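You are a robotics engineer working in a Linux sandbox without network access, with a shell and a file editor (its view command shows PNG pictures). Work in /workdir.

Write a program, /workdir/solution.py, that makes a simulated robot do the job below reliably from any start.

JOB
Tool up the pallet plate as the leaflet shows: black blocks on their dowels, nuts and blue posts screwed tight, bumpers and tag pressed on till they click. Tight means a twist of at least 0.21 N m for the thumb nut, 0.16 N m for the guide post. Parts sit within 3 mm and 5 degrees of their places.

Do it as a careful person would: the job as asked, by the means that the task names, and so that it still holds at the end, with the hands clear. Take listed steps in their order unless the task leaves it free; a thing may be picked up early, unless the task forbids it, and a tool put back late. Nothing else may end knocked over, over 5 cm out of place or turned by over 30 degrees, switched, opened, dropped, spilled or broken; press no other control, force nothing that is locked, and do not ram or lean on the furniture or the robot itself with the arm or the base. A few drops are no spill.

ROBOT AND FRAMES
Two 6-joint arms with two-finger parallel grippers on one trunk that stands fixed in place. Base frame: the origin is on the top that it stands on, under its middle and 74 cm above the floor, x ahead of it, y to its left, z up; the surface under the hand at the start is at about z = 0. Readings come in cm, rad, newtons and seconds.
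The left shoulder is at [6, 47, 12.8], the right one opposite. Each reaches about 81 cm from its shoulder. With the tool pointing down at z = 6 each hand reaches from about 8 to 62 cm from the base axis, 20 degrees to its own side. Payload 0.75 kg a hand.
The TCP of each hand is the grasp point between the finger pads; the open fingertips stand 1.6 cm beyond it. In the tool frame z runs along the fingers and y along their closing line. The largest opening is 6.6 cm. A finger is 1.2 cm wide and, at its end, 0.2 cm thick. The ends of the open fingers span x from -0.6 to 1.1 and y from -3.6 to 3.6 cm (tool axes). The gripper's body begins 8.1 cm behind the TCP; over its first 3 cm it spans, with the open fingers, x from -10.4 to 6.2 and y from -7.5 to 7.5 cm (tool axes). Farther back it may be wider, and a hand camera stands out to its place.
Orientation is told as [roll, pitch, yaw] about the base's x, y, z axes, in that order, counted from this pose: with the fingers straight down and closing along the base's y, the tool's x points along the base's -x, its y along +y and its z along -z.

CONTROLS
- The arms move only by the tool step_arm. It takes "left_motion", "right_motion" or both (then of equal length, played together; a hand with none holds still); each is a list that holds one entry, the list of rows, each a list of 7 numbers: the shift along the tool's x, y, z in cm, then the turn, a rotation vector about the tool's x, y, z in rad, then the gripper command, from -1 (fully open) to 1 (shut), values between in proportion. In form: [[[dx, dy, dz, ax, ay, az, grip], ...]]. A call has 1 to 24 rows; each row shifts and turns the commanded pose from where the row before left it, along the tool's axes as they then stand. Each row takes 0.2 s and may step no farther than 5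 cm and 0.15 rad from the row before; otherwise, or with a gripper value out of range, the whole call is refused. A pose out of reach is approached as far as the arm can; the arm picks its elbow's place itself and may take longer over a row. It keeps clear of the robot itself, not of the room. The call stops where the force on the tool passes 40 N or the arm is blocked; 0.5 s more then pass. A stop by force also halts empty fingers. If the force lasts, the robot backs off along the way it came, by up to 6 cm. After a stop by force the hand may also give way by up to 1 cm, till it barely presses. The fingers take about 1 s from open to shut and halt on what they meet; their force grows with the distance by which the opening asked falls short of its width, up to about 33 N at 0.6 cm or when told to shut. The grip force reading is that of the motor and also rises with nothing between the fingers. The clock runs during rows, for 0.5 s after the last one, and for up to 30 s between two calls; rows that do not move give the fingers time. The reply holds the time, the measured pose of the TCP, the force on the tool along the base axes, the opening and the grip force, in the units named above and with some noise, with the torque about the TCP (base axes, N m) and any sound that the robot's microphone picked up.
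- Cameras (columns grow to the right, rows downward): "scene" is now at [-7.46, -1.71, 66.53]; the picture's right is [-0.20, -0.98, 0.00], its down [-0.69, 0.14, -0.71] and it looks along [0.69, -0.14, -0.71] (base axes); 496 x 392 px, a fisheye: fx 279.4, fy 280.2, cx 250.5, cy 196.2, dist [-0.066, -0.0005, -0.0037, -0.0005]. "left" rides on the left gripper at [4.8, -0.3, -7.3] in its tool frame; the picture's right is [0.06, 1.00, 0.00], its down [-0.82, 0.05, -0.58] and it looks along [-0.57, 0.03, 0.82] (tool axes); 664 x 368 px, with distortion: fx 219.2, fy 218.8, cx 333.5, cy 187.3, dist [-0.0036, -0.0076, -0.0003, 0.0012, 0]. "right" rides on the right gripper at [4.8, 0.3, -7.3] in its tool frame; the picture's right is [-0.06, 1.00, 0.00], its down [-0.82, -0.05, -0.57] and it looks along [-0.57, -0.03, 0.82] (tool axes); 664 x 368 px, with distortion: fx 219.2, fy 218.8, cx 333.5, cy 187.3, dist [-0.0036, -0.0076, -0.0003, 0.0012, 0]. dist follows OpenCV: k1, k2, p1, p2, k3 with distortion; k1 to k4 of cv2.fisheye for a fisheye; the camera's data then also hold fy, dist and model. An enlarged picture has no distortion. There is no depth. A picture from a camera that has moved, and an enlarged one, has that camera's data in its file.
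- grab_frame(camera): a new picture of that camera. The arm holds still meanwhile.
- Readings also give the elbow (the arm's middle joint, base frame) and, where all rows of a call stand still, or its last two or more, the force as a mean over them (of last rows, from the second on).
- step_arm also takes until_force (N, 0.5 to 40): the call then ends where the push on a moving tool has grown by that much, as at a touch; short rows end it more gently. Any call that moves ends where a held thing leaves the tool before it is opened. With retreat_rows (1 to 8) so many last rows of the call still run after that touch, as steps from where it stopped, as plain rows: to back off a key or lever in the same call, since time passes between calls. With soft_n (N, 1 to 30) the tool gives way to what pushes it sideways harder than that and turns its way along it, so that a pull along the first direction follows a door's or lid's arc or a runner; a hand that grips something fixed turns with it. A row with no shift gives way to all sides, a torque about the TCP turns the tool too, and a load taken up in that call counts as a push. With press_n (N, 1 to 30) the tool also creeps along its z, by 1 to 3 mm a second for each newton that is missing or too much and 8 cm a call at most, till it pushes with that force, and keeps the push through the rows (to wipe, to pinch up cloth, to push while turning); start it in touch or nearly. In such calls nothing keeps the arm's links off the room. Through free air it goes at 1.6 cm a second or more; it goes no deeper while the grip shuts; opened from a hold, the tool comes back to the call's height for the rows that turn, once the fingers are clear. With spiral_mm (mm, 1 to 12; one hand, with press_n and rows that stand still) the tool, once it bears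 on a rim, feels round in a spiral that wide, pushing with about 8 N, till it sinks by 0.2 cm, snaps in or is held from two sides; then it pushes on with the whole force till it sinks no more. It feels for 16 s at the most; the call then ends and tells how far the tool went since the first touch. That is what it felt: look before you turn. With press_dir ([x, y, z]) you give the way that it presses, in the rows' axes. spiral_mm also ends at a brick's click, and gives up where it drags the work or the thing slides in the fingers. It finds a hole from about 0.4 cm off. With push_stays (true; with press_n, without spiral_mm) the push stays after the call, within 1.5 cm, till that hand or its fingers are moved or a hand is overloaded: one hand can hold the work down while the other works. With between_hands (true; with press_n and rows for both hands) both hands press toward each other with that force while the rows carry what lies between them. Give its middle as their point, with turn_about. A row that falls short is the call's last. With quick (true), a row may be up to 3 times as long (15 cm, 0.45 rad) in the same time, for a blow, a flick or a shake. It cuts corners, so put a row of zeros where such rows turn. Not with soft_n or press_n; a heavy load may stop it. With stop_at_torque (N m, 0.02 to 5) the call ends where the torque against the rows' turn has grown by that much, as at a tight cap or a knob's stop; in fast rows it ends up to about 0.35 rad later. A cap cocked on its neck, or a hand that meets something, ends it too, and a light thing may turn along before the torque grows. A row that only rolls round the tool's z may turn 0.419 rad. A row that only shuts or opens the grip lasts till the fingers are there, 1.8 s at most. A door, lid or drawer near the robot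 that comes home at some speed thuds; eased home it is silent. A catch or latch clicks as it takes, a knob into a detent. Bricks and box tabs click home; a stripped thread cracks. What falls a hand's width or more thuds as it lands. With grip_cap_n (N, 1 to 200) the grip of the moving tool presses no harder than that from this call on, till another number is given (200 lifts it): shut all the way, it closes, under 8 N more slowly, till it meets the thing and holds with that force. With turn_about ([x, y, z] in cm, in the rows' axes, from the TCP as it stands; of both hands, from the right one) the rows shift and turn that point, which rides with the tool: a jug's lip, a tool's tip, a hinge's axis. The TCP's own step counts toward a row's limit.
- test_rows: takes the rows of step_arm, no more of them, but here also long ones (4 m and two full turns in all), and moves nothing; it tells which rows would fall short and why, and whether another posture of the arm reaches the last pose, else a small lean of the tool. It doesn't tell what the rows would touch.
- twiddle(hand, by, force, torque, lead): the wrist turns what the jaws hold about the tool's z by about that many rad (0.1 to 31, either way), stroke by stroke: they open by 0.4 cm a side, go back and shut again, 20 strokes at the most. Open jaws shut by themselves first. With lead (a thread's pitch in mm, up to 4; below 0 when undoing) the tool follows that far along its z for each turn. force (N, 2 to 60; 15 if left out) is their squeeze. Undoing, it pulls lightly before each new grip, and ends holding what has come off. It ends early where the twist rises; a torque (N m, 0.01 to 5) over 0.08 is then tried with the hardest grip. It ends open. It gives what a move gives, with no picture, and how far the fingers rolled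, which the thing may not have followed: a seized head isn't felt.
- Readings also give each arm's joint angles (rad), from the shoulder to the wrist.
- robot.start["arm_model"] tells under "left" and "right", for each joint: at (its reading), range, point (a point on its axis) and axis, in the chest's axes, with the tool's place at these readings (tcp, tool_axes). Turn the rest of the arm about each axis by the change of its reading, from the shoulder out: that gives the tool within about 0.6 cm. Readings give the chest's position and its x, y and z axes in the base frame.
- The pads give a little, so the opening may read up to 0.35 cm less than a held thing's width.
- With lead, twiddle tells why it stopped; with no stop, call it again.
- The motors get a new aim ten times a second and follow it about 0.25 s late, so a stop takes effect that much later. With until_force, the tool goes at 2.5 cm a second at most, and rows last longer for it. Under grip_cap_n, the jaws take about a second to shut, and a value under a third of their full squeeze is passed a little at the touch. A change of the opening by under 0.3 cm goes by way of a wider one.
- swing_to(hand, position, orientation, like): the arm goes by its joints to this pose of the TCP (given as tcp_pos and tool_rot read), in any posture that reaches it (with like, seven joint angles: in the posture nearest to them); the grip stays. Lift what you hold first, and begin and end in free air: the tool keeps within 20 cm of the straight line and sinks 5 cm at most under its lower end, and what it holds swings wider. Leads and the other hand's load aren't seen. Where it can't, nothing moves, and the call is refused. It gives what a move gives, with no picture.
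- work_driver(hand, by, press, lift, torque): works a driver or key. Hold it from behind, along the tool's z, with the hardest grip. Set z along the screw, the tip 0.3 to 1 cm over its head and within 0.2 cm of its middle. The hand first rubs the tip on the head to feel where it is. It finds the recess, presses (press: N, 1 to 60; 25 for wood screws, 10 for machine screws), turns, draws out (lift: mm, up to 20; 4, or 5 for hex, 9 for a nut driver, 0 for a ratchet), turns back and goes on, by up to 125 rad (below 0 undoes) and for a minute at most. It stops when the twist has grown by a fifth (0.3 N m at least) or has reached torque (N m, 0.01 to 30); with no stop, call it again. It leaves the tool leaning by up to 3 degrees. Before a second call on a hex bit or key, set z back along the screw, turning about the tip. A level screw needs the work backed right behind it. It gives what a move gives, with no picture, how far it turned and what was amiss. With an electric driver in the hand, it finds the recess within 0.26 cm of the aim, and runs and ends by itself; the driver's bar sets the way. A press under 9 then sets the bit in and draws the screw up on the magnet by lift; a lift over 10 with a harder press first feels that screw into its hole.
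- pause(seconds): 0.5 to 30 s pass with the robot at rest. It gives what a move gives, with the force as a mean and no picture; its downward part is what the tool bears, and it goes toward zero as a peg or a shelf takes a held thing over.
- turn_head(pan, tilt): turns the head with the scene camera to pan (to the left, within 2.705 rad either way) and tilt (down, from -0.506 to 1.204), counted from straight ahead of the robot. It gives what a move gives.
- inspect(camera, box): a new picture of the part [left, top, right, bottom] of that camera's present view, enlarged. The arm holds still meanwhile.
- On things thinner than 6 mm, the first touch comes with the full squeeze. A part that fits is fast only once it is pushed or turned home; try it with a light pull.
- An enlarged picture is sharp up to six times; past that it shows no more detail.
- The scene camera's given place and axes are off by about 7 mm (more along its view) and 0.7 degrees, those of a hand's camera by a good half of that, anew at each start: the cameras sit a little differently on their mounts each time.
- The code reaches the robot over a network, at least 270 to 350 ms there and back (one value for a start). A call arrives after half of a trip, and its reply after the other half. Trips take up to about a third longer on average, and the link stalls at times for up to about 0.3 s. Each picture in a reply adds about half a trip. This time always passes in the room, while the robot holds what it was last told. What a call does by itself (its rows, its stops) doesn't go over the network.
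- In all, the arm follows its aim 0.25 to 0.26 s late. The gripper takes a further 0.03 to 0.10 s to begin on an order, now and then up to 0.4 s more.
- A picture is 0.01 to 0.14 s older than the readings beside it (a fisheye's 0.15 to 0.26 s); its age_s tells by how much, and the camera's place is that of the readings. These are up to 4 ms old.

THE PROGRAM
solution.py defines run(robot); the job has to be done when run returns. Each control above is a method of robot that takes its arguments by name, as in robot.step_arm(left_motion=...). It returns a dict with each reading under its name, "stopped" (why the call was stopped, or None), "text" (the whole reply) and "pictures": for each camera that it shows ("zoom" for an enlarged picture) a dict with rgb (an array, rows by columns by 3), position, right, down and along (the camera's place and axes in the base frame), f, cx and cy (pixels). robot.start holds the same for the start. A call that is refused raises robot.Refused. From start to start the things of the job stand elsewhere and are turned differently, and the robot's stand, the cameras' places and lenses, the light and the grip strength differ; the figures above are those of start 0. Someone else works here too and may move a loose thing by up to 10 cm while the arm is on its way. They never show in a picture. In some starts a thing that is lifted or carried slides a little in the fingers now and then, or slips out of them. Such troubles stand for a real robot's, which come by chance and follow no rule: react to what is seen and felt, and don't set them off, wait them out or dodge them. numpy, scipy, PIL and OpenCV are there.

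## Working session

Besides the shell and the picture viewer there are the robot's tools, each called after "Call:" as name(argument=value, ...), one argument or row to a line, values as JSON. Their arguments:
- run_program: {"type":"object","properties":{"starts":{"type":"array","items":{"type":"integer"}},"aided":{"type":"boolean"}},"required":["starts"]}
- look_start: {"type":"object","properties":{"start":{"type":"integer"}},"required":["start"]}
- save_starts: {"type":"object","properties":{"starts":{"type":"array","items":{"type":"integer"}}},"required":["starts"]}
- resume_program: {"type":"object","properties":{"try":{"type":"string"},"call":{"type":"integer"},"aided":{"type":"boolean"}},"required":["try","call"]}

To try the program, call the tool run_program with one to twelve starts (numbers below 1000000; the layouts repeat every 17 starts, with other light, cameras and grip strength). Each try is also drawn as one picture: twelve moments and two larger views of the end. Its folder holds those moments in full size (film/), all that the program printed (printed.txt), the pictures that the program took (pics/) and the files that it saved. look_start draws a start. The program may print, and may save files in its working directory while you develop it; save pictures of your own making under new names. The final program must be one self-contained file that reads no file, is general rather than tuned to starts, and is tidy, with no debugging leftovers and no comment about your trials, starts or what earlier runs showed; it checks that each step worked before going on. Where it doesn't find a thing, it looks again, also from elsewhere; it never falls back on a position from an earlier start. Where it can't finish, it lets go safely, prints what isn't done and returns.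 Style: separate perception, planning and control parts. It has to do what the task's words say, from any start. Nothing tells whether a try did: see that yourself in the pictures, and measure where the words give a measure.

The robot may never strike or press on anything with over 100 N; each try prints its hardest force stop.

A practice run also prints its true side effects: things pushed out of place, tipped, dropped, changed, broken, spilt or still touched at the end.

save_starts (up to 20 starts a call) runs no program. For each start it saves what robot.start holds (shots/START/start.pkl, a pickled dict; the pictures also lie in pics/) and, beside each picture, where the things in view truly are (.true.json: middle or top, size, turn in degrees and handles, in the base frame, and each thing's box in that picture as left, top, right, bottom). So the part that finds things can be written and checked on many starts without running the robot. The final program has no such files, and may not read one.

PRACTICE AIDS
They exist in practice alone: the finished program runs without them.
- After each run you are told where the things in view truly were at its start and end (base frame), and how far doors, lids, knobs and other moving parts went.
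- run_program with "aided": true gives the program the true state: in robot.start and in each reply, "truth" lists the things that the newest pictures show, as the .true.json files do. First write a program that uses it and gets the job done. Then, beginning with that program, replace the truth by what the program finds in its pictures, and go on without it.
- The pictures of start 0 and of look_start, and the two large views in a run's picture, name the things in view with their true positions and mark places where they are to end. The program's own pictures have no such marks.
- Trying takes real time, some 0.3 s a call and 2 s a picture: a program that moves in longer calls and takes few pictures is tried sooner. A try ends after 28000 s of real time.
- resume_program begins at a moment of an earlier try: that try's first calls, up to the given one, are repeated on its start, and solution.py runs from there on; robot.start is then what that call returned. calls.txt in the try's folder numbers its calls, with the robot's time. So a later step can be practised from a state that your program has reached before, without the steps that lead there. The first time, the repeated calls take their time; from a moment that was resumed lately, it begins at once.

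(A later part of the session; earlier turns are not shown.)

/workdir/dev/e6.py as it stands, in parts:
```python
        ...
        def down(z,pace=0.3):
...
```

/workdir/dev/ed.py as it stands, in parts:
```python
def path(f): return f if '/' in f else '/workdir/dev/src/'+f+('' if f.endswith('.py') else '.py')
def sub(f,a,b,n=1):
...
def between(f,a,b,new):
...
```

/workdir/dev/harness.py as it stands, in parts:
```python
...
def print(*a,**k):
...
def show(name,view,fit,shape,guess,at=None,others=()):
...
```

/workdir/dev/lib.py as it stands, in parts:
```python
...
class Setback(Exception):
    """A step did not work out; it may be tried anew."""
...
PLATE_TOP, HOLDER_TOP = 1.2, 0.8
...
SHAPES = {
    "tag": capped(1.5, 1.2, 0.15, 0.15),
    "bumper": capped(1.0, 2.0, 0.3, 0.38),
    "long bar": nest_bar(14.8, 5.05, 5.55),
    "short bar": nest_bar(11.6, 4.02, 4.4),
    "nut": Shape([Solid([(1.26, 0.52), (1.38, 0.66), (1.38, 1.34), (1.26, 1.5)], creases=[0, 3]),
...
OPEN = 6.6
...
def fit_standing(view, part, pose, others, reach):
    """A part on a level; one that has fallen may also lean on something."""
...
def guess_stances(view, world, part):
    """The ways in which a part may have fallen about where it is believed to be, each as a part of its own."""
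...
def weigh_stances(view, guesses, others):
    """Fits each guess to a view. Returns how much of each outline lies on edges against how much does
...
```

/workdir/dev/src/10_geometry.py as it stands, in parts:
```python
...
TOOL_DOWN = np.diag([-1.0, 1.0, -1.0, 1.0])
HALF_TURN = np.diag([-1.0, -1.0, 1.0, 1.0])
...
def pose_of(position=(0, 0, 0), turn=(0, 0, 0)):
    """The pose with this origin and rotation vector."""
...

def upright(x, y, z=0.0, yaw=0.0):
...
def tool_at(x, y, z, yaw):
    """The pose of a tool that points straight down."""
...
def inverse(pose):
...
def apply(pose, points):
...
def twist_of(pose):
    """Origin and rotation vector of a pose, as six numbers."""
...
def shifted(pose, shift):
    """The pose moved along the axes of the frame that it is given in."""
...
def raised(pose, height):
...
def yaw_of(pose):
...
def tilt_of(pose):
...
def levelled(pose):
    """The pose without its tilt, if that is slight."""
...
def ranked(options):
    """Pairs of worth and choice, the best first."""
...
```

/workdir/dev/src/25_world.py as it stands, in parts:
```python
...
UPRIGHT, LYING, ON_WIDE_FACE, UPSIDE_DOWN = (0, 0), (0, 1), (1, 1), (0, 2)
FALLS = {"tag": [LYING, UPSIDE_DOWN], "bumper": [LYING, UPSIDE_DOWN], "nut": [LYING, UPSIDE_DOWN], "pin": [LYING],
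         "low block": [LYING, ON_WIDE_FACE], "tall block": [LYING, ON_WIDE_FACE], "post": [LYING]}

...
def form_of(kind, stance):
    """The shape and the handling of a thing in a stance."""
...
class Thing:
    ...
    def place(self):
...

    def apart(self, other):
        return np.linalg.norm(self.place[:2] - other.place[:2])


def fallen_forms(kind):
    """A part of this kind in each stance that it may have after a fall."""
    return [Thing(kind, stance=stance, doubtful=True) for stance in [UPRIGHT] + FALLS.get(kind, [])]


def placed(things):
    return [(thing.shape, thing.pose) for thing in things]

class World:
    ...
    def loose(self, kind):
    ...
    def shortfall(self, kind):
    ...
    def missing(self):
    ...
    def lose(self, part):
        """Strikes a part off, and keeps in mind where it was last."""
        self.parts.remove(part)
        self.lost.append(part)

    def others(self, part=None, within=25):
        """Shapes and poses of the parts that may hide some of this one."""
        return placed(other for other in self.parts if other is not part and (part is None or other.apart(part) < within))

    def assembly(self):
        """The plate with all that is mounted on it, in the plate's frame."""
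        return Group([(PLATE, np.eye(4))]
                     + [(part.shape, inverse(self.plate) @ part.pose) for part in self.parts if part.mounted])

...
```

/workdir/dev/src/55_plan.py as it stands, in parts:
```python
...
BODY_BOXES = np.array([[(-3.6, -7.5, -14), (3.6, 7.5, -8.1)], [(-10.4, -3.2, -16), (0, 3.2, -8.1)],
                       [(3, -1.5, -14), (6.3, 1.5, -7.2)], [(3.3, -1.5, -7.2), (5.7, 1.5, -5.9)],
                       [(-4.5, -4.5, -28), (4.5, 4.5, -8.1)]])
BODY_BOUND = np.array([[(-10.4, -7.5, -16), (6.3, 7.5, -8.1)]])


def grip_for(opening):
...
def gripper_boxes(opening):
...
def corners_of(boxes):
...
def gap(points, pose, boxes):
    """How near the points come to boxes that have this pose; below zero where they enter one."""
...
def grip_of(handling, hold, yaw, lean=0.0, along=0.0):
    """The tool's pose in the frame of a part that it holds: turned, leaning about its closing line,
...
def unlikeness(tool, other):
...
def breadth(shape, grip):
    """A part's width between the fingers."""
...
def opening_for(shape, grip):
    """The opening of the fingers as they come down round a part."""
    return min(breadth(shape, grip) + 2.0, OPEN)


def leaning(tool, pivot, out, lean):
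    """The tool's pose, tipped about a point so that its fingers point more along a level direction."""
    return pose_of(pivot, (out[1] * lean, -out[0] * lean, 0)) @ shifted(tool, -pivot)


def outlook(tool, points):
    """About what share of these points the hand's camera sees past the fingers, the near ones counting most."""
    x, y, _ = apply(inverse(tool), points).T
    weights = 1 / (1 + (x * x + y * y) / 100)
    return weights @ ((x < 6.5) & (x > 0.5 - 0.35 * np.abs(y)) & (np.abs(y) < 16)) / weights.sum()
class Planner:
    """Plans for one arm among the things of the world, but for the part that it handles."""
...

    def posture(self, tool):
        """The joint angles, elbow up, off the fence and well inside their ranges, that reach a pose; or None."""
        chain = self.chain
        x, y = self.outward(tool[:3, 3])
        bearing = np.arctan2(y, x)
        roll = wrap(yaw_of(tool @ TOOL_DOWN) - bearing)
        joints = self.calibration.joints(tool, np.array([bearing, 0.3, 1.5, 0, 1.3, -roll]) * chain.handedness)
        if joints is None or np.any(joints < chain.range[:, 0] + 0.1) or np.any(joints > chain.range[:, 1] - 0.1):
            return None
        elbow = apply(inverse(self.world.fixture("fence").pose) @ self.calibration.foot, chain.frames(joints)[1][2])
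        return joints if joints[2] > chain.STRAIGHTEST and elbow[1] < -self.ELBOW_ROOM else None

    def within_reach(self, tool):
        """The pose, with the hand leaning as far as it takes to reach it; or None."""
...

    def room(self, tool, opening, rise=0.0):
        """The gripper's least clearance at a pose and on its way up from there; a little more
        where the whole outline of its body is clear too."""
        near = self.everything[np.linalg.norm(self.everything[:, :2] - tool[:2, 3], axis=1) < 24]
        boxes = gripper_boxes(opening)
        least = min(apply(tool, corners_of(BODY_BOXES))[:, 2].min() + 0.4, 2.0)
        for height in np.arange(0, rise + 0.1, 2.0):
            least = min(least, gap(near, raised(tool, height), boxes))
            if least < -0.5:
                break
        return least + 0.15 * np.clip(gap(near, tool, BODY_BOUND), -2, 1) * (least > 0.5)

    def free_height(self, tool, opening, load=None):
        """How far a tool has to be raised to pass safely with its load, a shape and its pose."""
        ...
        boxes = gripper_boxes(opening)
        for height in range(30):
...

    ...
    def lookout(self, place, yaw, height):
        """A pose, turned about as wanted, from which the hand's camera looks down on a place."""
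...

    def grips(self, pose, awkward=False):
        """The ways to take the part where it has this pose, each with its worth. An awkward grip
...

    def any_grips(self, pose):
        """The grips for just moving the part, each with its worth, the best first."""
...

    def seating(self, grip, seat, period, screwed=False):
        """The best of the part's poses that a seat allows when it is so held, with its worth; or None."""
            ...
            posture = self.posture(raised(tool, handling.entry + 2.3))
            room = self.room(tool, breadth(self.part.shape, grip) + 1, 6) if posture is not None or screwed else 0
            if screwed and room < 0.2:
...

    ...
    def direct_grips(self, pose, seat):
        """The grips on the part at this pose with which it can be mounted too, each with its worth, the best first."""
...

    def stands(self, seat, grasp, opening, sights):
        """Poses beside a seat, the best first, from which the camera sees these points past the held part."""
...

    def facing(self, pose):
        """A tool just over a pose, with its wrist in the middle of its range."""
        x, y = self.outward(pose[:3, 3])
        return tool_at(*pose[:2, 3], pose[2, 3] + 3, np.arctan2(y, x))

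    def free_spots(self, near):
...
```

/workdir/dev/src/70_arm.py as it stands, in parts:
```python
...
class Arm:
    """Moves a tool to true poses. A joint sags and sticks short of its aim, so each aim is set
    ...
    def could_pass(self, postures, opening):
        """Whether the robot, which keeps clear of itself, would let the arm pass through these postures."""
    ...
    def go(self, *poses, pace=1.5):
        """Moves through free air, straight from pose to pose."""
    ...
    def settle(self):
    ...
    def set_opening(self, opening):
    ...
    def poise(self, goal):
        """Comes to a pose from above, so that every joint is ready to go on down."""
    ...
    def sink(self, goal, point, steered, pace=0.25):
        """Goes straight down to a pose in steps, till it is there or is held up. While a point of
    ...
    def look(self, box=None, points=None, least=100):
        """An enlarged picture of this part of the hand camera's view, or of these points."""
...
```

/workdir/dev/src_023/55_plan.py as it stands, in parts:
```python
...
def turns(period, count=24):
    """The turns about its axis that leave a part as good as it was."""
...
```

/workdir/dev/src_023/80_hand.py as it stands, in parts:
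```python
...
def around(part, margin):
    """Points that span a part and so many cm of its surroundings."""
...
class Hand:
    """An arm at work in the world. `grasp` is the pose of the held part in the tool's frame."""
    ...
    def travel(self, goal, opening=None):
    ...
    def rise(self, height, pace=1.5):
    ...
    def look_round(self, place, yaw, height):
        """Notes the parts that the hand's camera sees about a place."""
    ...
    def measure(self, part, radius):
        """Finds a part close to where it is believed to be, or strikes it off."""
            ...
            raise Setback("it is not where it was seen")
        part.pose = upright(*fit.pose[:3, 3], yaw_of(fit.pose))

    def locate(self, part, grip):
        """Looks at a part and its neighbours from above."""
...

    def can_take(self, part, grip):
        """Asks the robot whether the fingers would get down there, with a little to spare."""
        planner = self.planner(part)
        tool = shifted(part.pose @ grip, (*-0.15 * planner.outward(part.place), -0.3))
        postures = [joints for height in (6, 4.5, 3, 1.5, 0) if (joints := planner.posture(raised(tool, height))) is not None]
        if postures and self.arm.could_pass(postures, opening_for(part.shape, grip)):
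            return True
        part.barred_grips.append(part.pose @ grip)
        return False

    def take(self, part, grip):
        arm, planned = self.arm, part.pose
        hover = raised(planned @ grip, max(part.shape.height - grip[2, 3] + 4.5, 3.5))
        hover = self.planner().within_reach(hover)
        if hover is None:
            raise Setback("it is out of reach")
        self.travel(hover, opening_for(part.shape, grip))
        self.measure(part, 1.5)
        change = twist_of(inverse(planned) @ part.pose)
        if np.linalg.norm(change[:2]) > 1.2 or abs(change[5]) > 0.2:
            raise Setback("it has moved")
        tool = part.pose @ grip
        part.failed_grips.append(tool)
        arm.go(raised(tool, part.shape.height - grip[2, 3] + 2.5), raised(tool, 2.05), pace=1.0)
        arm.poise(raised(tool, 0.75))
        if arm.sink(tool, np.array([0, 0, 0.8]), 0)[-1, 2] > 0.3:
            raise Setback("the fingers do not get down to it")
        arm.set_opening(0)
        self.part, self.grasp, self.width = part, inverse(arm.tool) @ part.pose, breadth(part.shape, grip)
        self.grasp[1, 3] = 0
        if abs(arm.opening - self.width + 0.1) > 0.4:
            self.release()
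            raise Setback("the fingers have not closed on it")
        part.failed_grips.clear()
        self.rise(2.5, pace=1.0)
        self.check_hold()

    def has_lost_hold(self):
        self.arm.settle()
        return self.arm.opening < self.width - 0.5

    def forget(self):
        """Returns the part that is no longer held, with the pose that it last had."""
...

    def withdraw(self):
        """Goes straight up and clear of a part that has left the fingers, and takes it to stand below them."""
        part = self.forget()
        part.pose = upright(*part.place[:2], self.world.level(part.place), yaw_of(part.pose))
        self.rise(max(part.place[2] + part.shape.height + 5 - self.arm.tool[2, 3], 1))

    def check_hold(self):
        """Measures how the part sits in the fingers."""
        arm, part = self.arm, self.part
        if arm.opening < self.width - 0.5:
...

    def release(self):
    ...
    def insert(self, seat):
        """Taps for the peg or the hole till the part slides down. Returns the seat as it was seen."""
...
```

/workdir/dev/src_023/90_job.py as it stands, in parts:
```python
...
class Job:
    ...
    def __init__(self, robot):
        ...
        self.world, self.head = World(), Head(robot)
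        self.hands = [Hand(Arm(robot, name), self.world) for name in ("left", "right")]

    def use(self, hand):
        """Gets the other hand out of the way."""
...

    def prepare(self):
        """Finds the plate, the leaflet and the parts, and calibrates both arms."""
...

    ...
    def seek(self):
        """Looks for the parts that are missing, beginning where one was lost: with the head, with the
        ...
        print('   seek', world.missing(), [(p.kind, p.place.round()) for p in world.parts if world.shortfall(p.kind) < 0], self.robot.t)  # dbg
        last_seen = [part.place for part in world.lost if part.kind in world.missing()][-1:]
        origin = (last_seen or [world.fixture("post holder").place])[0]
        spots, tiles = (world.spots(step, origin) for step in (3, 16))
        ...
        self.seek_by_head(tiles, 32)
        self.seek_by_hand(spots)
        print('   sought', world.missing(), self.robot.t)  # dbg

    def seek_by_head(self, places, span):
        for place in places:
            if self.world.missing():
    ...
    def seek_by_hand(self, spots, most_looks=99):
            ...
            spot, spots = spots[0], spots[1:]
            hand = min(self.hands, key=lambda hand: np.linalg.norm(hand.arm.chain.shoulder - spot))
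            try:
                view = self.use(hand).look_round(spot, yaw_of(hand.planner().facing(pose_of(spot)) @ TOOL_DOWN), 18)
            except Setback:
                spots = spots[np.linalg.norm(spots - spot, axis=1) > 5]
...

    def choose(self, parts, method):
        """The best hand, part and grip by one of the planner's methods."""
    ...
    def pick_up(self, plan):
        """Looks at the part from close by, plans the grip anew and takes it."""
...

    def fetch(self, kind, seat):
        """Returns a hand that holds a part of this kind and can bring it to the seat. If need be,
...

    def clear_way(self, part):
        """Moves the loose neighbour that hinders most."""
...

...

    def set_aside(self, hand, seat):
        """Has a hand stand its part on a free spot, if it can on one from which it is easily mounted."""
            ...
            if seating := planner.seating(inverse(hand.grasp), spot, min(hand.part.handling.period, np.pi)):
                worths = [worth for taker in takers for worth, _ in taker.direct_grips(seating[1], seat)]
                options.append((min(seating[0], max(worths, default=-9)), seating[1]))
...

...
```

```bash
cd /workdir; cat dev/src/70_arm.py; cat dev/harness.py dev/mk.sh dev/t10.py dev/e13.py
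```

```text
# ======================================================================================
# Control: one arm
# ======================================================================================

def read_tool(reply, hand):
    turn = Rotation.from_euler("xyz", reply[hand + "_tool_rot"]).as_rotvec()
    return pose_of(reply[hand + "_tcp_pos"], turn) @ TOOL_DOWN


def zoom_box(pixels, size, least):
    """The part of a picture that holds these pixels and is at least so wide."""
    low, high = pixels.min(axis=0), pixels.max(axis=0)
    half = np.minimum(np.maximum((high - low) / 2, least / 2 * size / size[0]), size / 2)
    middle = np.clip((low + high) / 2, half, size - half)
    return [int(round(value)) for value in (*(middle - half), *(middle + half))]


class Arm:
    """Moves a tool to true poses. A joint sags and sticks short of its aim, so each aim is set
    beyond the goal by the joint's friction band and against its sag. What error is left is
    trimmed out from the readings. The `add_` methods gather rows, and `run` plays them."""

    BAND = np.array([4.5, 10.0, 8.0, 1.5, 1.5, 5.0]) * 1e-3
    SAG = np.array([0.017, 0.009])

    def __init__(self, robot, hand):
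        self.robot, self.hand = robot, hand
        start = robot.start
        chest = pose_of(start["chest position"])
        chest[:3, :3] = Rotation.from_matrix(np.transpose(start["chest axes"])).as_matrix()
        self.chain = Chain(start["arm_model"][hand], chest)
        self.side = np.sign(self.chain.shoulder[1])
        self.lens = View(start["pictures"][hand])
        self.calibration = Calibration(self.chain, inverse(read_tool(start, hand)) @ self.lens.read)
        self.grip = -1.0
        self.rows = []
        self.clicked = False
        self.reply = self.joints = None
        self.aim = self.goal = self.heading = self.trim = None
        self.note(start)
        self.lose_aim()

    @property
    def tool(self):
        return self.calibration.tool(self.joints)

    @property
    def wanted(self):
        return self.calibration.tool(self.goal)

    @property
    def opening(self):
        return self.reply[self.hand + "_width"]

    @property
    def push(self):
        """The force with which the tool bears down, with the joints' friction."""
        return self.reply[self.hand + "_contact_force"][2]

    @property
    def twist(self):
        """The torque with which the wrist turns clockwise, seen from above, with its own friction."""
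        return self.reply[self.hand + "_ft_torque"][2]

    @property
    def roll(self):
        """The wrist's turn about the tool's z from the middle of its range."""
        return self.goal[5] * self.chain.handedness[5]

    def note(self, reply):
        self.reply = reply
        for sound in re.findall(r"snap|click|pop", " ".join(re.findall(r"heard:.*", reply["text"]))):
            self.clicked = sound != "pop"
        told = np.array(reply[self.hand + "_joint angles"])[Chain.JOINTS]
        solved = self.chain.solve(read_tool(reply, self.hand), told)
        self.joints = told if solved is None else solved
        return reply

    def command(self, goal):
        sag = np.r_[0, self.SAG * self.chain.leverage(goal), 0, 0, 0]
        return self.chain.forward(goal - sag + self.BAND * self.heading + self.trim)

    def lose_aim(self):
        """A call that is stopped leaves an aim that holds the tool about where it is."""
        self.goal, self.heading, self.trim = self.joints, np.zeros(6), np.zeros(6)
        self.aim = self.command(self.joints)

    def swing(self, goal):
        """Goes through free air by the joints, which also tells the aim anew."""
        self.heading, self.trim = np.clip((goal - self.joints) / 0.01, -1, 1), np.zeros(6)
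        aim = self.command(goal)
        turn = Rotation.from_matrix((aim @ TOOL_DOWN)[:3, :3]).as_euler("xyz")
        try:
            self.note(self.robot.swing_to(hand=self.hand, position=aim[:3, 3].tolist(), orientation=turn.tolist(),
                                          like=np.insert(goal, 2, 0).tolist()))
        except self.robot.Refused:
            self.add_aim(aim)
            self.run()
        self.aim, self.goal = aim, goal
        self.expect_free_air()

    def expect_free_air(self):
        if self.reply["stopped"]:
            self.lose_aim()
            raise Setback("the arm was " + self.reply["stopped"])

    def joints_for(self, pose):
        joints = self.calibration.joints(pose, self.goal)
        if joints is None:
            raise Setback("a pose is out of reach")
        return joints

    def could_pass(self, postures, opening):
        """Whether the robot, which keeps clear of itself, would let the arm pass through these postures."""
        aims = [self.aim, *map(self.command, [*np.linspace(self.goal, postures[0], 8)[1:-1], *postures])]
        rows = [[*twist_of(inverse(first) @ second).tolist(), grip_for(opening)] for first, second in zip(aims, aims[1:])]
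        text = self.robot.test_rows(**{self.hand + "_motion": [rows]})["text"]
        short = re.findall(r"\d+", " ".join(re.findall(r"fall short: row ([\d, ]+)", text)))
        return all(int(row) <= len(rows) - len(postures) for row in short)

    def add_step(self, step):
        self.rows.append([*map(float, step), self.grip])
        self.aim = self.aim @ from_twist(step)

    def add_aim(self, aim):
        start = self.aim
        step = twist_of(inverse(start) @ aim)
        pieces = int(max(np.linalg.norm(step[:3]) / 4.9, np.linalg.norm(step[3:]) / 0.148)) + 1
        for k in range(1, pieces + 1):
            self.add_step(twist_of(inverse(self.aim) @ start @ from_twist(step * k / pieces)))

    def add_path(self, path, lead_on=True):
        """One row for each of these true poses. With `lead_on` the aims make up for the friction."""
        goals = [self.goal]
        for pose in path:
            goals.append(self.calibration.joints(pose, goals[-1]))
            if goals[-1] is None:
                raise Setback("a pose is out of reach")
        for goal in goals[1:]:
            self.heading = np.clip(self.heading + (goal - self.goal) / 1.5e-3, -1, 1) * lead_on
            self.goal = goal
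            self.add_aim(self.command(goal))

    def add_ease(self):
        """Takes the push off whatever the tool bears on."""
        self.goal, self.heading, self.trim = self.joints, np.zeros(6), np.zeros(6)
        self.add_aim(self.command(self.goal))

    def add_rest(self, rows):
        for _ in range(rows):
            self.add_step(np.zeros(6))

    def add_roll(self, angle, pace=0.41):
        rows = int(abs(angle) / pace) + 1
        for _ in range(rows):
            self.add_step(np.r_[0, 0, 0, 0, 0, angle / rows])
        self.goal = self.goal + np.r_[0, 0, 0, 0, 0, angle] * self.chain.handedness

    def add_opening(self, opening):
        self.grip = grip_for(opening)
        self.add_rest(1)

    def run(self, **options):
        """Plays the gathered rows, in as many calls as it takes, till one is stopped."""
        rows, self.rows = self.rows, []
        for first in range(0, len(rows), 24):
            reply = self.note(self.robot.step_arm(**{self.hand + "_motion": [rows[first:first + 24]]}, **options))
            if reply["stopped"] or "press_n" in options:
                self.lose_aim()
                break
        return self.reply

    def follow(self, path, **options):
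        self.add_path(path)
        return self.run(**options)

    def go(self, *poses, pace=1.5):
        """Moves through free air, straight from pose to pose."""
        self.follow(paced([self.wanted, *poses], pace))
        self.expect_free_air()

    def settle(self):
        self.add_rest(1)
        self.run()

    def set_opening(self, opening):
        self.add_opening(opening)
        return self.run()

    def wrist_turn(self, point, shift):
        """The turn of the wrist's joints, which hardly stick, that shifts a point of the tool sideways."""
        rates = self.chain.jacobian(self.joints)
        sweep = (rates[:3] + cross(rates[3:].T, self.tool[:3, :3] @ point).T)[:2, 3:5]
        return np.r_[0, 0, 0, np.linalg.solve(sweep.T @ sweep + 4 * np.eye(2), sweep.T @ shift), 0]

    def poise(self, goal):
        """Comes to a pose from above, so that every joint is ready to go on down."""
        self.swing(self.joints_for(raised(goal, 1.3)))
        self.go(goal, pace=0.8)

    def sink(self, goal, point, steered, pace=0.25):
        """Goes straight down to a pose in steps, till it is there or is held up. While a point of
        the tool is more than `steered` above its goal, the wrist keeps it on its line. Returns the
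        track of that point, counted from its goal."""
        target = apply(goal, point)
        track, asked = [apply(self.tool, point) - target], [0.0]
        while track[-1][2] > 0.06:
            if track[-1][2] > steered:
                self.trim -= self.wrist_turn(point, np.clip(track[-1][:2], -0.3, 0.3))
            step = np.clip(track[-1][2], 0.15, pace if track[-1][2] > steered else 1.4 * pace)
            self.follow([raised(self.wanted, -step)])
            self.expect_free_air()
            track.append(apply(self.tool, point) - target)
            asked.append(asked[-1] + step)
            lags = np.array(asked) + np.array(track)[:, 2]
            lag = lags[-1] - lags[-4:].min()
            if (lag > 0.3 and self.push > 4) or (lag > 0.15 and self.push > 9) or lags[-1] - lags.min() > 1.2:
                break
        print('      sink', *[(t * 10).round(1) for t in track[-5:]], 'F', self.push, 't', self.reply['t'])  # dbg
        return np.array(track)

    def press(self, force):
        """Pushes straight down with so many newtons, then eases off."""
        self.add_rest(3)
        self.run(press_n=force, press_dir=(-self.aim[2, :3]).tolist())
        self.swing(self.joints)

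    def look(self, box=None, points=None, least=100):
        """An enlarged picture of this part of the hand camera's view, or of these points."""
        if box is None:
            self.lens.pose = self.tool @ self.calibration.mount
            box = zoom_box(self.lens.project(points), self.lens.size, least)
        view = View(self.robot.inspect(camera=self.hand, box=box)["pictures"]["zoom"])
        view.pose = self.tool @ self.calibration.mount
        for piece in Fingers(self.opening).pieces():
            outline = np.clip(view.project(apply(self.tool, piece)), -4000, 4000)
            cv2.fillConvexPoly(view.blind, cv2.convexHull(np.round(outline).astype(np.int32)), 1)
        view.blind = cv2.dilate(view.blind, np.ones((5, 5), np.uint8))
        return view
# dev-only helpers appended for experiments
import pickle, time as _time
np.set_printoptions(precision=3, suppress=True, linewidth=200)
import builtins,traceback
def print(*a,**k):
    with open('log.txt','a') as f: builtins.print(*a,file=f,**k)
def brief(t):
    for a,b in (('; the commanded pose is now the measured one','; RESET'),(' tool went since the first touch',' went'),('it sank and bears again, or is held from two sides','SANK'),(' (left hand)',''),(' (right hand)','')): t=t.replace(a,b)
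    return t
class Rec:
    """Logs every call."""
    def __init__(s, robot, verbose=True):
        s._r=robot; s.start=robot.start; s.Refused=robot.Refused; s.n=0; s.verbose=verbose; s.truth={}; s.f=open('calls.pkl','wb')
        s._dump(('start',{},robot.start))
    def _dump(s,x):
        name,kw,r=x
        r=dict(r); r['pictures']={k:{a:(b if a!='rgb' else cv2.imencode('.png',b)[1]) for a,b in p.items()} for k,p in r.get('pictures',{}).items()}
        pickle.dump((name,kw,r),s.f); s.f.flush()
    def __getattr__(s,name):
        def call(**kw):
            try: r=getattr(s._r,name)(**kw)
            except s.Refused as e: s._dump((name,kw,{'refused':str(e)})); print('   REFUSED',name,e); raise
            s.t=r.get('t',getattr(s,'t',0)); s.n+=1; s._dump((name,kw,r)); s.last=r
            known=('t:','left_','right_','chest','head','left joints','right joints','taken')
            extra=[l for l in r['text'].split('\n') if not l.startswith(known+('stops so far',)) and 'an f, cx' not in l]
            if s.verbose and (extra or r['stopped']): print('   [%d %s t=%s]'%(s.n,name,r.get('t')),r['stopped'] if not extra else '',brief(' | '.join(extra)))
            return r
        return call
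_n=[0]
def show(name,view,fit,shape,guess,at=None,others=()):
    _n[0]+=1
    at=guess if at is None else at
    d=twist_of(pose_of(-at[:3,3])@fit.pose@inverse(guess)@pose_of(at[:3,3]))
    print('  #%d %s score %.2f n %d moved'%(_n[0],name,fit.score,fit.count),(d[:3]*10).round(1),np.degrees(d[3:]).round(1))
    img=np.ascontiguousarray(view.rgb[:,:,::-1]); e=Edges(view,shape,fit.pose,others,2)
    if len(e.points):
        for (x,y),s in zip(np.round(e.pixels).astype(int),e.match(fit.pose,0.8)[2]): img[y,x]=(0,255,0) if s>0.3 else (0,0,255)
    cv2.putText(img,'%d %s %.2f'%(_n[0],name,fit.score),(4,16),0,0.55,(0,255,255),1,cv2.LINE_AA)
    cv2.imwrite('fit%03d.jpg'%_n[0],img,[1,92])
    with open('views.pkl','ab') as f: pickle.dump(dict(name=name,rgb=cv2.imencode('.png',view.rgb)[1],f=view.focal,centre=view.centre,pose=view.pose,blind=cv2.imencode('.png',view.blind)[1],fit=fit.pose,guess=guess,score=fit.score),f)
KINDS={'long nest bar':'long bar','short nest bar':'short bar','locating pin':'pin','low stop block':'low block','tall rest block':'tall block','thumb nut':'nut','guide post':'post','corner bumper':'bumper','data tag':'tag'}
def truth_list(r):
    t=r.get('truth') or []
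    return t['things'] if isinstance(t,dict) else t
def keep(name,view):
    _n[0]+=1
    with open('views.pkl','ab') as f: pickle.dump(dict(name=name,rgb=cv2.imencode('.png',view.rgb)[1],f=view.focal,centre=view.centre,pose=view.pose,blind=cv2.imencode('.png',view.blind)[1],truth=truth_list(_robot[0].last),plate=_robot[1].world.plate),f)
_robot=[]
def dump(job):
    w=job.world
    with open('world.pkl','ab') as f: pickle.dump(dict(t=job.robot.t,n=job.robot.n,plate=w.plate,parts=[(p.kind,p.pose,p.mounted,p.stance) for p in w.parts],fixtures=[(p.kind,p.pose) for p in w.fixtures],cal=[h.arm.calibration.values for h in job.hands],joints=[h.arm.joints for h in job.hands]),f)
def run(robot):
    robot=Rec(robot); _robot.append(robot); c0=_time.process_time()
    try:
        job=Job(robot); _robot.append(job); job.work(); job.finish(); undone=job.world.undone(); print('UNDONE',[k for k,_ in undone],'t',robot.t,'cpu',round(_time.process_time()-c0))
    except Exception: print(traceback.format_exc())
#!/bin/bash
# usage: mk.sh files... -> solution.py = lib + harness + files
cd /workdir; python3 dev/build.py; cat dev/lib.py dev/harness.py "$@" > solution.py; python3 -m py_compile solution.py
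import sys; sys.path.insert(0,'dev')
from t6 import *
from lib import *
class R:
    def __init__(s,run): s.start=Replay(run).start
def setup(run,k):
    w,d=world(run,k); r=R(run)
    hands=[Hand(Arm(r,n),w) for n in ('left','right')]
    for h,v,j in zip(hands,d['cal'],d['joints']): h.arm.calibration.values=v; h.arm.joints=h.arm.goal=j
    return w,d,hands
if __name__=='__main__':
    w,d,hands=setup('023_start38',5)
    b=w.loose('bumper')[0]; h=hands[1]; p=h.planner(b); print(b.place, np.linalg.norm(b.place[:2]-p.chain.shoulder[:2]), h.arm.calibration.values)
    out=p.outward(b.place); bearing=np.arctan2(out[1],out[0]); print('bearing',bearing)
    for yaw in (-15,0,15,30,165,180,195):
        for lean in (0.3,0.45,0.6,0.75,0.9):
            l=lean*(1 if abs(yaw)<90 else -1)
            g=grip_of(b.handling,2.05,np.radians(yaw)+bearing-yaw_of(b.pose),l); t=b.pose@g; op=opening_for(b.shape,g)
            print(yaw,l,'foot',round(p.foot_gap(t,op),2),'room',round(p.room(t,op,6),2),round(p.room(t,op,0),2),'post',p.posture(t), p.posture(raised(t,3.5)) is not None)
    for wv,g in p.any_grips(b.pose)[:12]:
        t=b.pose@g; print(round(wv,2), round(np.degrees(wrap(np.arctan2(-g[0,1],g[1,1])+yaw_of(b.pose)-bearing))), round(np.arccos(-g[2,2]),2))
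def run(robot):
    robot=Rec(robot); _robot.append(robot); c0=_time.process_time()
    g=np.random.default_rng(int(abs(robot.start['right_tcp_pos'][0]*1000+robot.start['left_tcp_pos'][1]*777)))
    job=Job(robot); _robot.append(job); w=job.world
    job.persist(job.prepare,2); dump(job)
    order=sorted(STEPS,key=lambda s:{'low block':0,'tall block':1,'post':2,'pin':3}.get(s[0],4+g.random()))
    for kind,place in order:
        seat=w.plate@place; print('==',kind,robot.t); got=[]
        try:
            if not job.persist(lambda: got.append(job.fetch(kind,seat)),3):
                for p in w.loose(kind)[:1]: p.mounted=True
                continue
            h=got[0]; arm=h.arm; part=h.part; pl=h.planner()
            m=pl.mounting(inverse(h.grasp),seat)[1]
            goal=h.holding_at(raised(m,part.handling.entry+2.2))
            path=paced([arm.wanted,*pl.way(arm.goal,pl.posture(goal),arm.opening,(part.shape,h.grasp))],3.0)
            k=int(g.integers(1,len(path)-1)); arm.add_path(path[:k]); arm.grip=grip_for(min(h.width+1.5,OPEN)); arm.add_path(path[k:k+1]); arm.add_rest(3); arm.run()
            foot=h.held[:3,3]; h.withdraw(); arm.set_opening(OPEN)
            job.use(None); v=job.head.look((*foot[:2],0),40); keep('drop head '+kind,v)
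            T=[t for t in truth_list(robot.last) if KINDS.get(t['name'])==kind]
            known=[p.place[:2] for p in w.parts if p.kind==kind and p is not part]
            T=[t for t in T if all(np.linalg.norm(np.array(t['centre'][:2])-q)>2.5 for q in known)]
            t=min(T,key=lambda t:np.linalg.norm(np.array(t['centre'][:2])-foot[:2]),default=None)
            print('DROP',kind,'from',foot.round(1),'level',w.level(foot),'->',t and (t['centre'],t['tilt'],t['yaw'],t['foot_top_z']))
            part.mounted=True
            if t is None: continue
            c=np.array(t['centre']); part.pose=upright(c[0],c[1],w.level(c),np.radians(t['yaw'])+np.pi/2*('bar' in kind))
            if t['tilt']>3:
                part.pose=upright(c[0],c[1],t['foot_top_z'][1]-part.shape.height)
                keep('drop close '+kind,job.head.look((*c[:2],c[2]),22))
                f=yaw_of(h.planner().facing(pose_of(c))@TOOL_DOWN)
                for dy in (0,1.6,-1.6):
                    h.travel(h.planner().lookout(np.r_[c[:2],0],f+dy,15),OPEN); arm.settle()
                    keep('drop wide '+kind,arm.look(Hand.WIDE))
                    r=max(part.shape.radius,part.shape.height/2)+2.5
                    keep('drop near '+kind,arm.look(points=c+r*np.array([[1,1,0],[-1,1,0],[1,-1,0],[-1,-1,0]])))
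                if kind=='post': w.fixtures+=[Thing('snag',upright(c[0]+a,c[1]+b,t['foot_top_z'][1]-2)) for a in (-5,0,5) for b in (-5,0,5)]
            dump(job)
        except Setback as e: print('setback',e)
        except Exception: print(traceback.format_exc())
    print('END',robot.t,'cpu',round(_time.process_time()-c0))
```

```bash
cd /workdir; cat dev/ed.py; rm -rf dev/src_025; cp -r dev/src dev/src_025
cat > /tmp/e1.py <<'EOF'
import sys; sys.path.insert(0,'dev')
from ed import *
P='55_plan.py'
sub(P,'''    """The opening of the fingers as they come down round a part."""
    return min(breadth(shape, grip) + 2.0, OPEN)
''','''    """The opening of the fingers as they come down round a part."""
    return min(breadth(shape, grip) + 1.3 + 0.05 * shape.height, OPEN)


def backed_off(tool, height):
    """A pose on the way down to a grip: along the fingers, and straight down for the last 2 cm."""
    return raised(tool, min(height, 2)) @ pose_of((0, 0, max(height - 2, 0) / tool[2, 2]))


def bench_gap(tool):
    """How far the gripper's body keeps from the bench."""
    return apply(tool, corners_of(BODY_BOXES))[:, 2].min() + 0.4
''')
between(P,'    def room(self','    def free_height','''    def room(self, tool, opening, approach):
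        """The gripper's least clearance at a pose and on its way there, which `approach` gives for
        each height; a little more where the whole outline of its body is clear too."""
        near = self.everything[np.linalg.norm(self.everything[:, :2] - tool[:2, 3], axis=1) < 26]
        boxes, least = gripper_boxes(opening), min(bench_gap(tool), 2.0)
        for height in (0, 2, 4, 6):
            least = min(least, gap(near, approach(tool, height), boxes))
            if least < -0.5:
                break
        return least + 0.15 * np.clip(gap(near, tool, BODY_BOUND), -2, 1) * (least > 0.5)

''')
between(P,'    def grips(self','    def any_grips','''    def rated(self, pose, grips):
        """Of some grips, each with how awkward it is, those that can be had on the part at this pose:
        each with its worth, the best first."""
        part, shape, options = self.part, self.part.shape, []
        for awkwardness, grip in grips:
            tool, opening = pose @ grip, opening_for(shape, grip)
            foot_gap = self.foot_gap(tool, opening)
            barred = any(unlikeness(tool, other) < 0.13 for other in part.barred_grips)
            if barred or foot_gap < -1 or breadth(shape, grip) > OPEN - 1.2:
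                continue
            room = min(self.room(tool, opening, backed_off), 0.6 * foot_gap + 0.45)
            posture = self.posture(tool) if room > self.TIGHTEST else None
            if posture is None or self.posture(backed_off(tool, 3.5)) is None:
                continue
            failures = sum(unlikeness(tool, other) < 0.9 for other in part.failed_grips)
            strain = 0.1 * abs(posture[5]) + 1.5 * max(1.3 - posture[2], 0)
            options.append((room + min(room - 0.4, 0) - awkwardness - strain - failures, grip))
        return ranked(options)

    def grips(self, pose, awkward=False):
        """The grips from above. An awkward one may lean, be off the middle or span the part's length."""
        shape, handling, grips = self.part.shape, self.part.handling, []
        yaws, leans, shares = turns(min(handling.period, np.pi)), [0], [0]
        if awkward:
            yaws, leans = turns(min(handling.period, np.pi / 2)), np.linspace(-0.75, 0.75, 11)
            shares = [0, -1, 1] if handling.period else [0]
        for (rank, hold), yaw, lean, share in itertools.product(enumerate(handling.holds), yaws, leans, shares):
            along = share * min(np.max(shape.hull @ (np.cos(yaw), np.sin(yaw), 0)) / 2, 2.5)
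            grips.append((0.6 * rank + 1.2 * abs(lean) + 0.4 * abs(share), grip_of(handling, hold, yaw, lean, along)))
        return self.rated(pose, grips)

    def righting_grips(self, pose):
        """The grips on a fallen part that lean about halfway toward its top, so that they can set
        it down a quarter turn nearer to upright."""
        part, shape, grips = self.part, self.part.shape, []
        pads = (max(0.95 - shape.hull[:, 0].max(), 0), 0, max(shape.height / 2, 0.95))
        for turn, lean, side in itertools.product(turns(part.handling.period), np.linspace(0.4, 1, 13), (0, np.pi)):
            grip = upright(0, 0, 0, turn) @ pose_of(pads, (0, lean, 0)) @ tool_at(0, 0, 0, side) @ pose_of(-PAD_MIDDLE)
            room = min(bench_gap(inverse(part.righted(grip)[1]) @ grip), gap(shape.cloud, grip, BODY_BOXES))
            if room > 0.2:
                grips.append((max(1 - room, 0) + abs(lean - np.pi / 4), grip))
        return self.rated(pose, grips)

''')
sub(P,'''BODY_BOUND = np.array([[(-10.4, -7.5, -16), (6.3, 7.5, -8.1)]])
''','''BODY_BOUND = np.array([[(-10.4, -7.5, -16), (6.3, 7.5, -8.1)]])
PAD_MIDDLE = np.array([0.37, 0, 1.0])
''')
sub(P,'''self.room(tool, breadth(self.part.shape, grip) + 1, 6) if''','''self.room(tool, breadth(self.part.shape, grip) + 1, raised) if''')
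sub(P,'''    def stands(self''','''    def onward_grips(self, pose, seat):
        """The grips that bring the part a step further: to its seat, or nearer to upright."""
        return self.direct_grips(pose, seat) if self.part.stance == UPRIGHT else self.righting_grips(pose)

    def stands(self''')

W='25_world.py'
sub(W,'''"tall block": [LYING, ON_WIDE_FACE], "post": [LYING]}''','''"tall block": [LYING, ON_WIDE_FACE], "post": [LYING, UPSIDE_DOWN]}''')
sub(W,'''        return np.linalg.norm(self.place[:2] - other.place[:2])
''','''        return np.linalg.norm(self.place[:2] - other.place[:2])

    def righted(self, grip):
        """The stance that a fallen part gets when the side toward which a grip leans is turned up,
        and the frame of that stance in the present one."""
        spins, tips = self.stance
        stance = (spins, tips - 1) if tips > 1 else UPRIGHT
        turn = min(turns(self.handling.period), key=lambda turn: grip[:2, 2] @ (np.cos(turn), np.sin(turn)))
        return stance, upright(0, 0, 0, turn) @ self.shape.inner @ inverse(form_of(self.kind, stance)[0].inner)
''')
sub(W,'''        self.lost.append(part)
''','''        self.lost.append(part)

    def last_seen(self):
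        """Where the missing parts were lost, the latest first."""
        return [part.place for part in self.lost[::-1] if part.was_real and part.kind in self.missing()]

    def widen_search(self):
        """Forgets where close looks have found nothing, and allows that any lost part may have fallen."""
        self.lost = [replace(part, doubtful=False, touched=True) for part in self.lost if part.was_real]
''')
sub(W,'''    def apart(self, other):''','''    @property
    def was_real(self):
        return self.touched or not self.doubtful

    def apart(self, other):''')

H='80_hand.py'
sub(H,'''        part.pose = upright(*fit.pose[:3, 3], yaw_of(fit.pose))

''','''        part.pose = levelled(fit.pose)

    def close_up(self, part, place, yaw):
        """A picture of a part and its surroundings, from over a place."""
        self.travel(self.planner().lookout(place, yaw, max(13, SHAPES[part.kind].height + 4)), OPEN)
        self.arm.settle()
        return self.arm.look(points=around(part, 2.5))

    def examine(self, part):
        """Finds out how a part stands that may have fallen, by looks from above and from both its ends."""
        world, others = self.world, self.world.others(part)
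        view = self.close_up(part, part.place, self.planner().bearing(part.place))
        guesses = guess_stances(view, world, part)
        if not guesses:
            raise Setback("it is not where it seemed to be")
        weights = weigh_stances(view, guesses, others)
        likely = replace(guesses[weights[:, 0].argmax()])
        show('examine ' + part.kind, view, fit_standing(view, likely, likely.pose, others, 3), likely.shape, likely.pose)  # dbg
        part.stance, part.pose = likely.stance, likely.pose
        for end in (likely.pose, likely.pose @ HALF_TURN):
            view = self.close_up(part, apply(end, (-part.shape.radius - 2, 0, 0)), yaw_of(end))
            weights += weigh_stances(view, guesses, others)
            likely = guesses[weights[:, 0].argmax()]  # dbg
            show('examine ' + part.kind, view, fit_standing(view, likely, likely.pose, others, 3), likely.shape, likely.pose)  # dbg
        best = weights[:, 0].argmax()
        print('   examined', part.kind, [(g.stance, round(yaw_of(g.pose), 1), round(w[0]), round(w[1] / 3, 2)) for g, w in sorted(zip(guesses, weights), key=lambda o: -o[1][0])[:12]], guesses[best].place.round(1), round(tilt_of(guesses[best].pose), 2))  # dbg
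        if weights[best, 1] / 3 < 0.25:
            raise Setback("it is not where it seemed to be")
        part.stance, part.pose, part.doubtful = guesses[best].stance, guesses[best].pose, False

''')
between(H,'    def can_take(self','    def has_lost_hold','''    def can_take(self, part, grip):
        """Asks the robot whether the fingers would get down there, with a little to spare."""
        planner = self.planner(part)
        outward = np.append(planner.outward(part.place), 0)
        tool = shifted(part.pose @ grip, -0.15 * outward - (0, 0, 0.3))
        way_in, way_down = ([joints for pose in poses if (joints := planner.posture(pose)) is not None] for poses in (
            [shifted(backed_off(tool, height), 4 * outward) for height in (12, 6)],
            [backed_off(tool, height) for height in (5, 3.5, 2, 1, 0)]))
        if way_down and self.arm.could_pass(way_in, way_down, opening_for(part.shape, grip)):
            return True
        part.barred_grips.append(part.pose @ grip)
        return False

    def reach_for(self, part, grip):
        """Brings the open fingers down round a part."""
        arm, planned, opening = self.arm, part.pose, opening_for(part.shape, grip)
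        top = part.shape.height - grip[2, 3]
        hover = self.planner().within_reach(backed_off(planned @ grip, max(top + 4.5, 3.5)))
        if hover is None:
            raise Setback("it is out of reach")
        self.travel(hover, min(opening + 0.7, OPEN))
        self.measure(part, 1.5)
        change = twist_of(inverse(planned) @ part.pose)
        if np.linalg.norm(change[:2]) > 1.2 or abs(change[5]) > 0.2:
            raise Setback("it has moved")
        tool = part.pose @ grip
        part.failed_grips.append(tool)
        part.touched, arm.grip = True, grip_for(opening)
        arm.go(backed_off(tool, max(top + 2.5, 2.5)), raised(tool, 2.05), pace=1.0)
        arm.poise(raised(tool, 0.75))
        if arm.sink(tool, np.array([0, 0, 0.8]), 0)[-1, 2] > 0.3:
            raise Setback("the fingers do not get down to it")

    def take(self, part, grip):
        arm = self.arm
        self.reach_for(part, grip)
        arm.set_opening(0)
        self.part, self.grasp, self.width = part, inverse(arm.tool) @ part.pose, breadth(part.shape, grip)
        self.grasp[1, 3] -= apply(self.grasp, part.shape.middle)[1]
        if abs(arm.opening - self.width + 0.1) > 0.4:
            part.doubtful = True
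            if arm.opening < 0.3:
                self.world.lose(part)
            self.release()
            raise Setback("the fingers have not closed on it")
        part.failed_grips.clear()
        self.rise(2.5, pace=1.0)
        self.check_hold()

    def turn_up(self):
        """Takes the held part to be in its next stance toward upright, in which it is then set down."""
        part = self.part
        part.stance, frame = part.righted(inverse(self.grasp))
        self.grasp = self.grasp @ frame
        part.pose, part.doubtful = self.held, True

''')
between(H,'    def withdraw(self','    def check_hold','''    def withdraw(self):
        """Goes straight up and clear of a part that has left the fingers, and takes it to be below them."""
        part = self.forget()
        level = self.world.level(part.place)
        part.pose = upright(*part.place[:2], part.place[2] if 0 < part.place[2] - level < 1.5 else level, yaw_of(part.pose))
        part.doubtful = True
        self.rise(max(part.place[2] + part.shape.height + 5 - self.arm.tool[2, 3], 1))

''')
A='70_arm.py'
between(A,'    def could_pass','        rows = [[*twist_of','''    def could_pass(self, way_in, postures, opening):
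        """Whether the robot, which keeps clear of itself, would let the arm pass through these
        postures, when it comes by way of those others."""
        way = way_in + postures
        aims = [self.aim, *map(self.command, [*np.linspace(self.goal, way[0], 8)[1:-1], *way])]
''')
sub(P,'''    def posture(self, tool):''','''    def bearing(self, place):
        x, y = self.outward(place)
        return np.arctan2(y, x)

    def posture(self, tool):''')
sub(P,'''        chain = self.chain
        x, y = self.outward(tool[:3, 3])
        bearing = np.arctan2(y, x)
''','''        chain, bearing = self.chain, self.bearing(tool[:3, 3])
''')
sub(P,'''        x, y = self.outward(pose[:3, 3])
        return tool_at(*pose[:2, 3], pose[2, 3] + 3, np.arctan2(y, x))
''','''        return tool_at(*pose[:2, 3], pose[2, 3] + 3, self.bearing(pose[:3, 3]))
''')

J='90_job.py'
sub(J,'''        self.hands = [Hand(Arm(robot, name), self.world) for name in ("left", "right")]
''','''        self.hands = [Hand(Arm(robot, name), self.world) for name in ("left", "right")]
        self.vain_searches = 0
''')
sub(J,'''    def prepare(self):''','''    def hand_near(self, place):
        return self.use(min(self.hands, key=lambda hand: np.linalg.norm(hand.arm.chain.shoulder - place)))

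    def prepare(self):''')
sub(J,'''        last_seen = [part.place for part in world.lost if part.kind in world.missing()][-1:]
''','''        last_seen = world.last_seen()[:1]
''')
sub(J,'''        self.seek_by_hand(spots)
''','''        self.seek_by_hand(spots)
        if world.missing():
            self.vain_searches += 1
            world.widen_search()
''')
sub(J,'''            hand = min(self.hands, key=lambda hand: np.linalg.norm(hand.arm.chain.shoulder - spot))
            try:
                view = self.use(hand).look_round(spot, yaw_of(hand.planner().facing(pose_of(spot)) @ TOOL_DOWN), 18)
''','''            try:
                hand = self.hand_near(spot)
                view = hand.look_round(spot, hand.planner().bearing(spot), 18)
''')
between(J,'    def fetch(self','    def clear_way','''    def examine_all(self):
        """Settles how each part stands that may have fallen, or strikes it off."""
        for part in [part for part in self.world.parts if part.doubtful]:
            with suppress(Setback):
                self.hand_near(part.place).examine(part)
            if part.doubtful:
                self.world.lose(part)

    def find(self, kind):
        """The loose parts of a kind to go for: one that has fallen or stands on the plate, or else all."""
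        world = self.world
        self.examine_all()
        for _ in range(6):
            if world.shortfall(kind) > 0 and self.vain_searches < 3:
                self.seek()
                self.examine_all()
        parts = world.loose(kind)
        if not parts:
            raise Setback("it is not to be found")
        return [part for part in parts if part.stance != UPRIGHT or world.level(part.place) >= PLATE_TOP][:1] or parts

    def fetch(self, kind, seat):
        """Returns a hand that holds a part of this kind and can bring it to the seat. If need be, the
        part is first stood up or moved to a better spot, or a neighbour is taken out of the way."""
        for _ in range(8):
            parts = self.find(kind)
            onward = self.choose(parts, partial(Planner.onward_grips, seat=seat))
            relay = self.choose(parts, Planner.any_grips) if onward.worth < 0.3 else onward
            print('   fetch', kind, [(p.stance, p.place.round(1)) for p in parts], round(onward.worth, 2), round(relay.worth, 2))  # dbg
            if max(relay.worth, onward.worth) < -1.6:
                self.clear_way(parts[0])
            elif relay.worth > onward.worth + 1:
                print('   relay')  # dbg
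                self.set_aside(self.pick_up(relay), seat)
            elif onward.part.stance == UPRIGHT:
                return self.pick_up(onward)
            else:
                hand = self.pick_up(onward)
                hand.turn_up()
                self.set_aside(hand, seat)
        raise Setback("no hand can bring it to its seat")

''')
sub(J,'taker.direct_grips(seating[1], seat)','taker.onward_grips(seating[1], seat)')
EOF
python3 /tmp/e1.py && dev/mk.sh && echo ok; grep -n "room(" dev/src/*.py
```

```text
def path(f): return f if '/' in f else '/workdir/dev/src/'+f+('' if f.endswith('.py') else '.py')
def sub(f,a,b,n=1):
    f=path(f); s=open(f).read(); assert s.count(a)>=1,(f,a); assert n==0 or s.count(a)==1,('many',f,a); open(f,'w').write(s.replace(a,b))
def between(f,a,b,new):
    f=path(f); s=open(f).read(); i=s.index(a); j=s.index(b,i) if b else len(s); open(f,'w').write(s[:i]+new+s[j:])
ok
dev/src/55_plan.py:130:    def room(self, tool, opening, approach):
dev/src/55_plan.py:218:            room = min(self.room(tool, opening, backed_off), 0.6 * foot_gap + 0.45)
dev/src/55_plan.py:266:            room = self.room(tool, breadth(self.part.shape, grip) + 1, raised) if posture is not None or screwed else 0
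```

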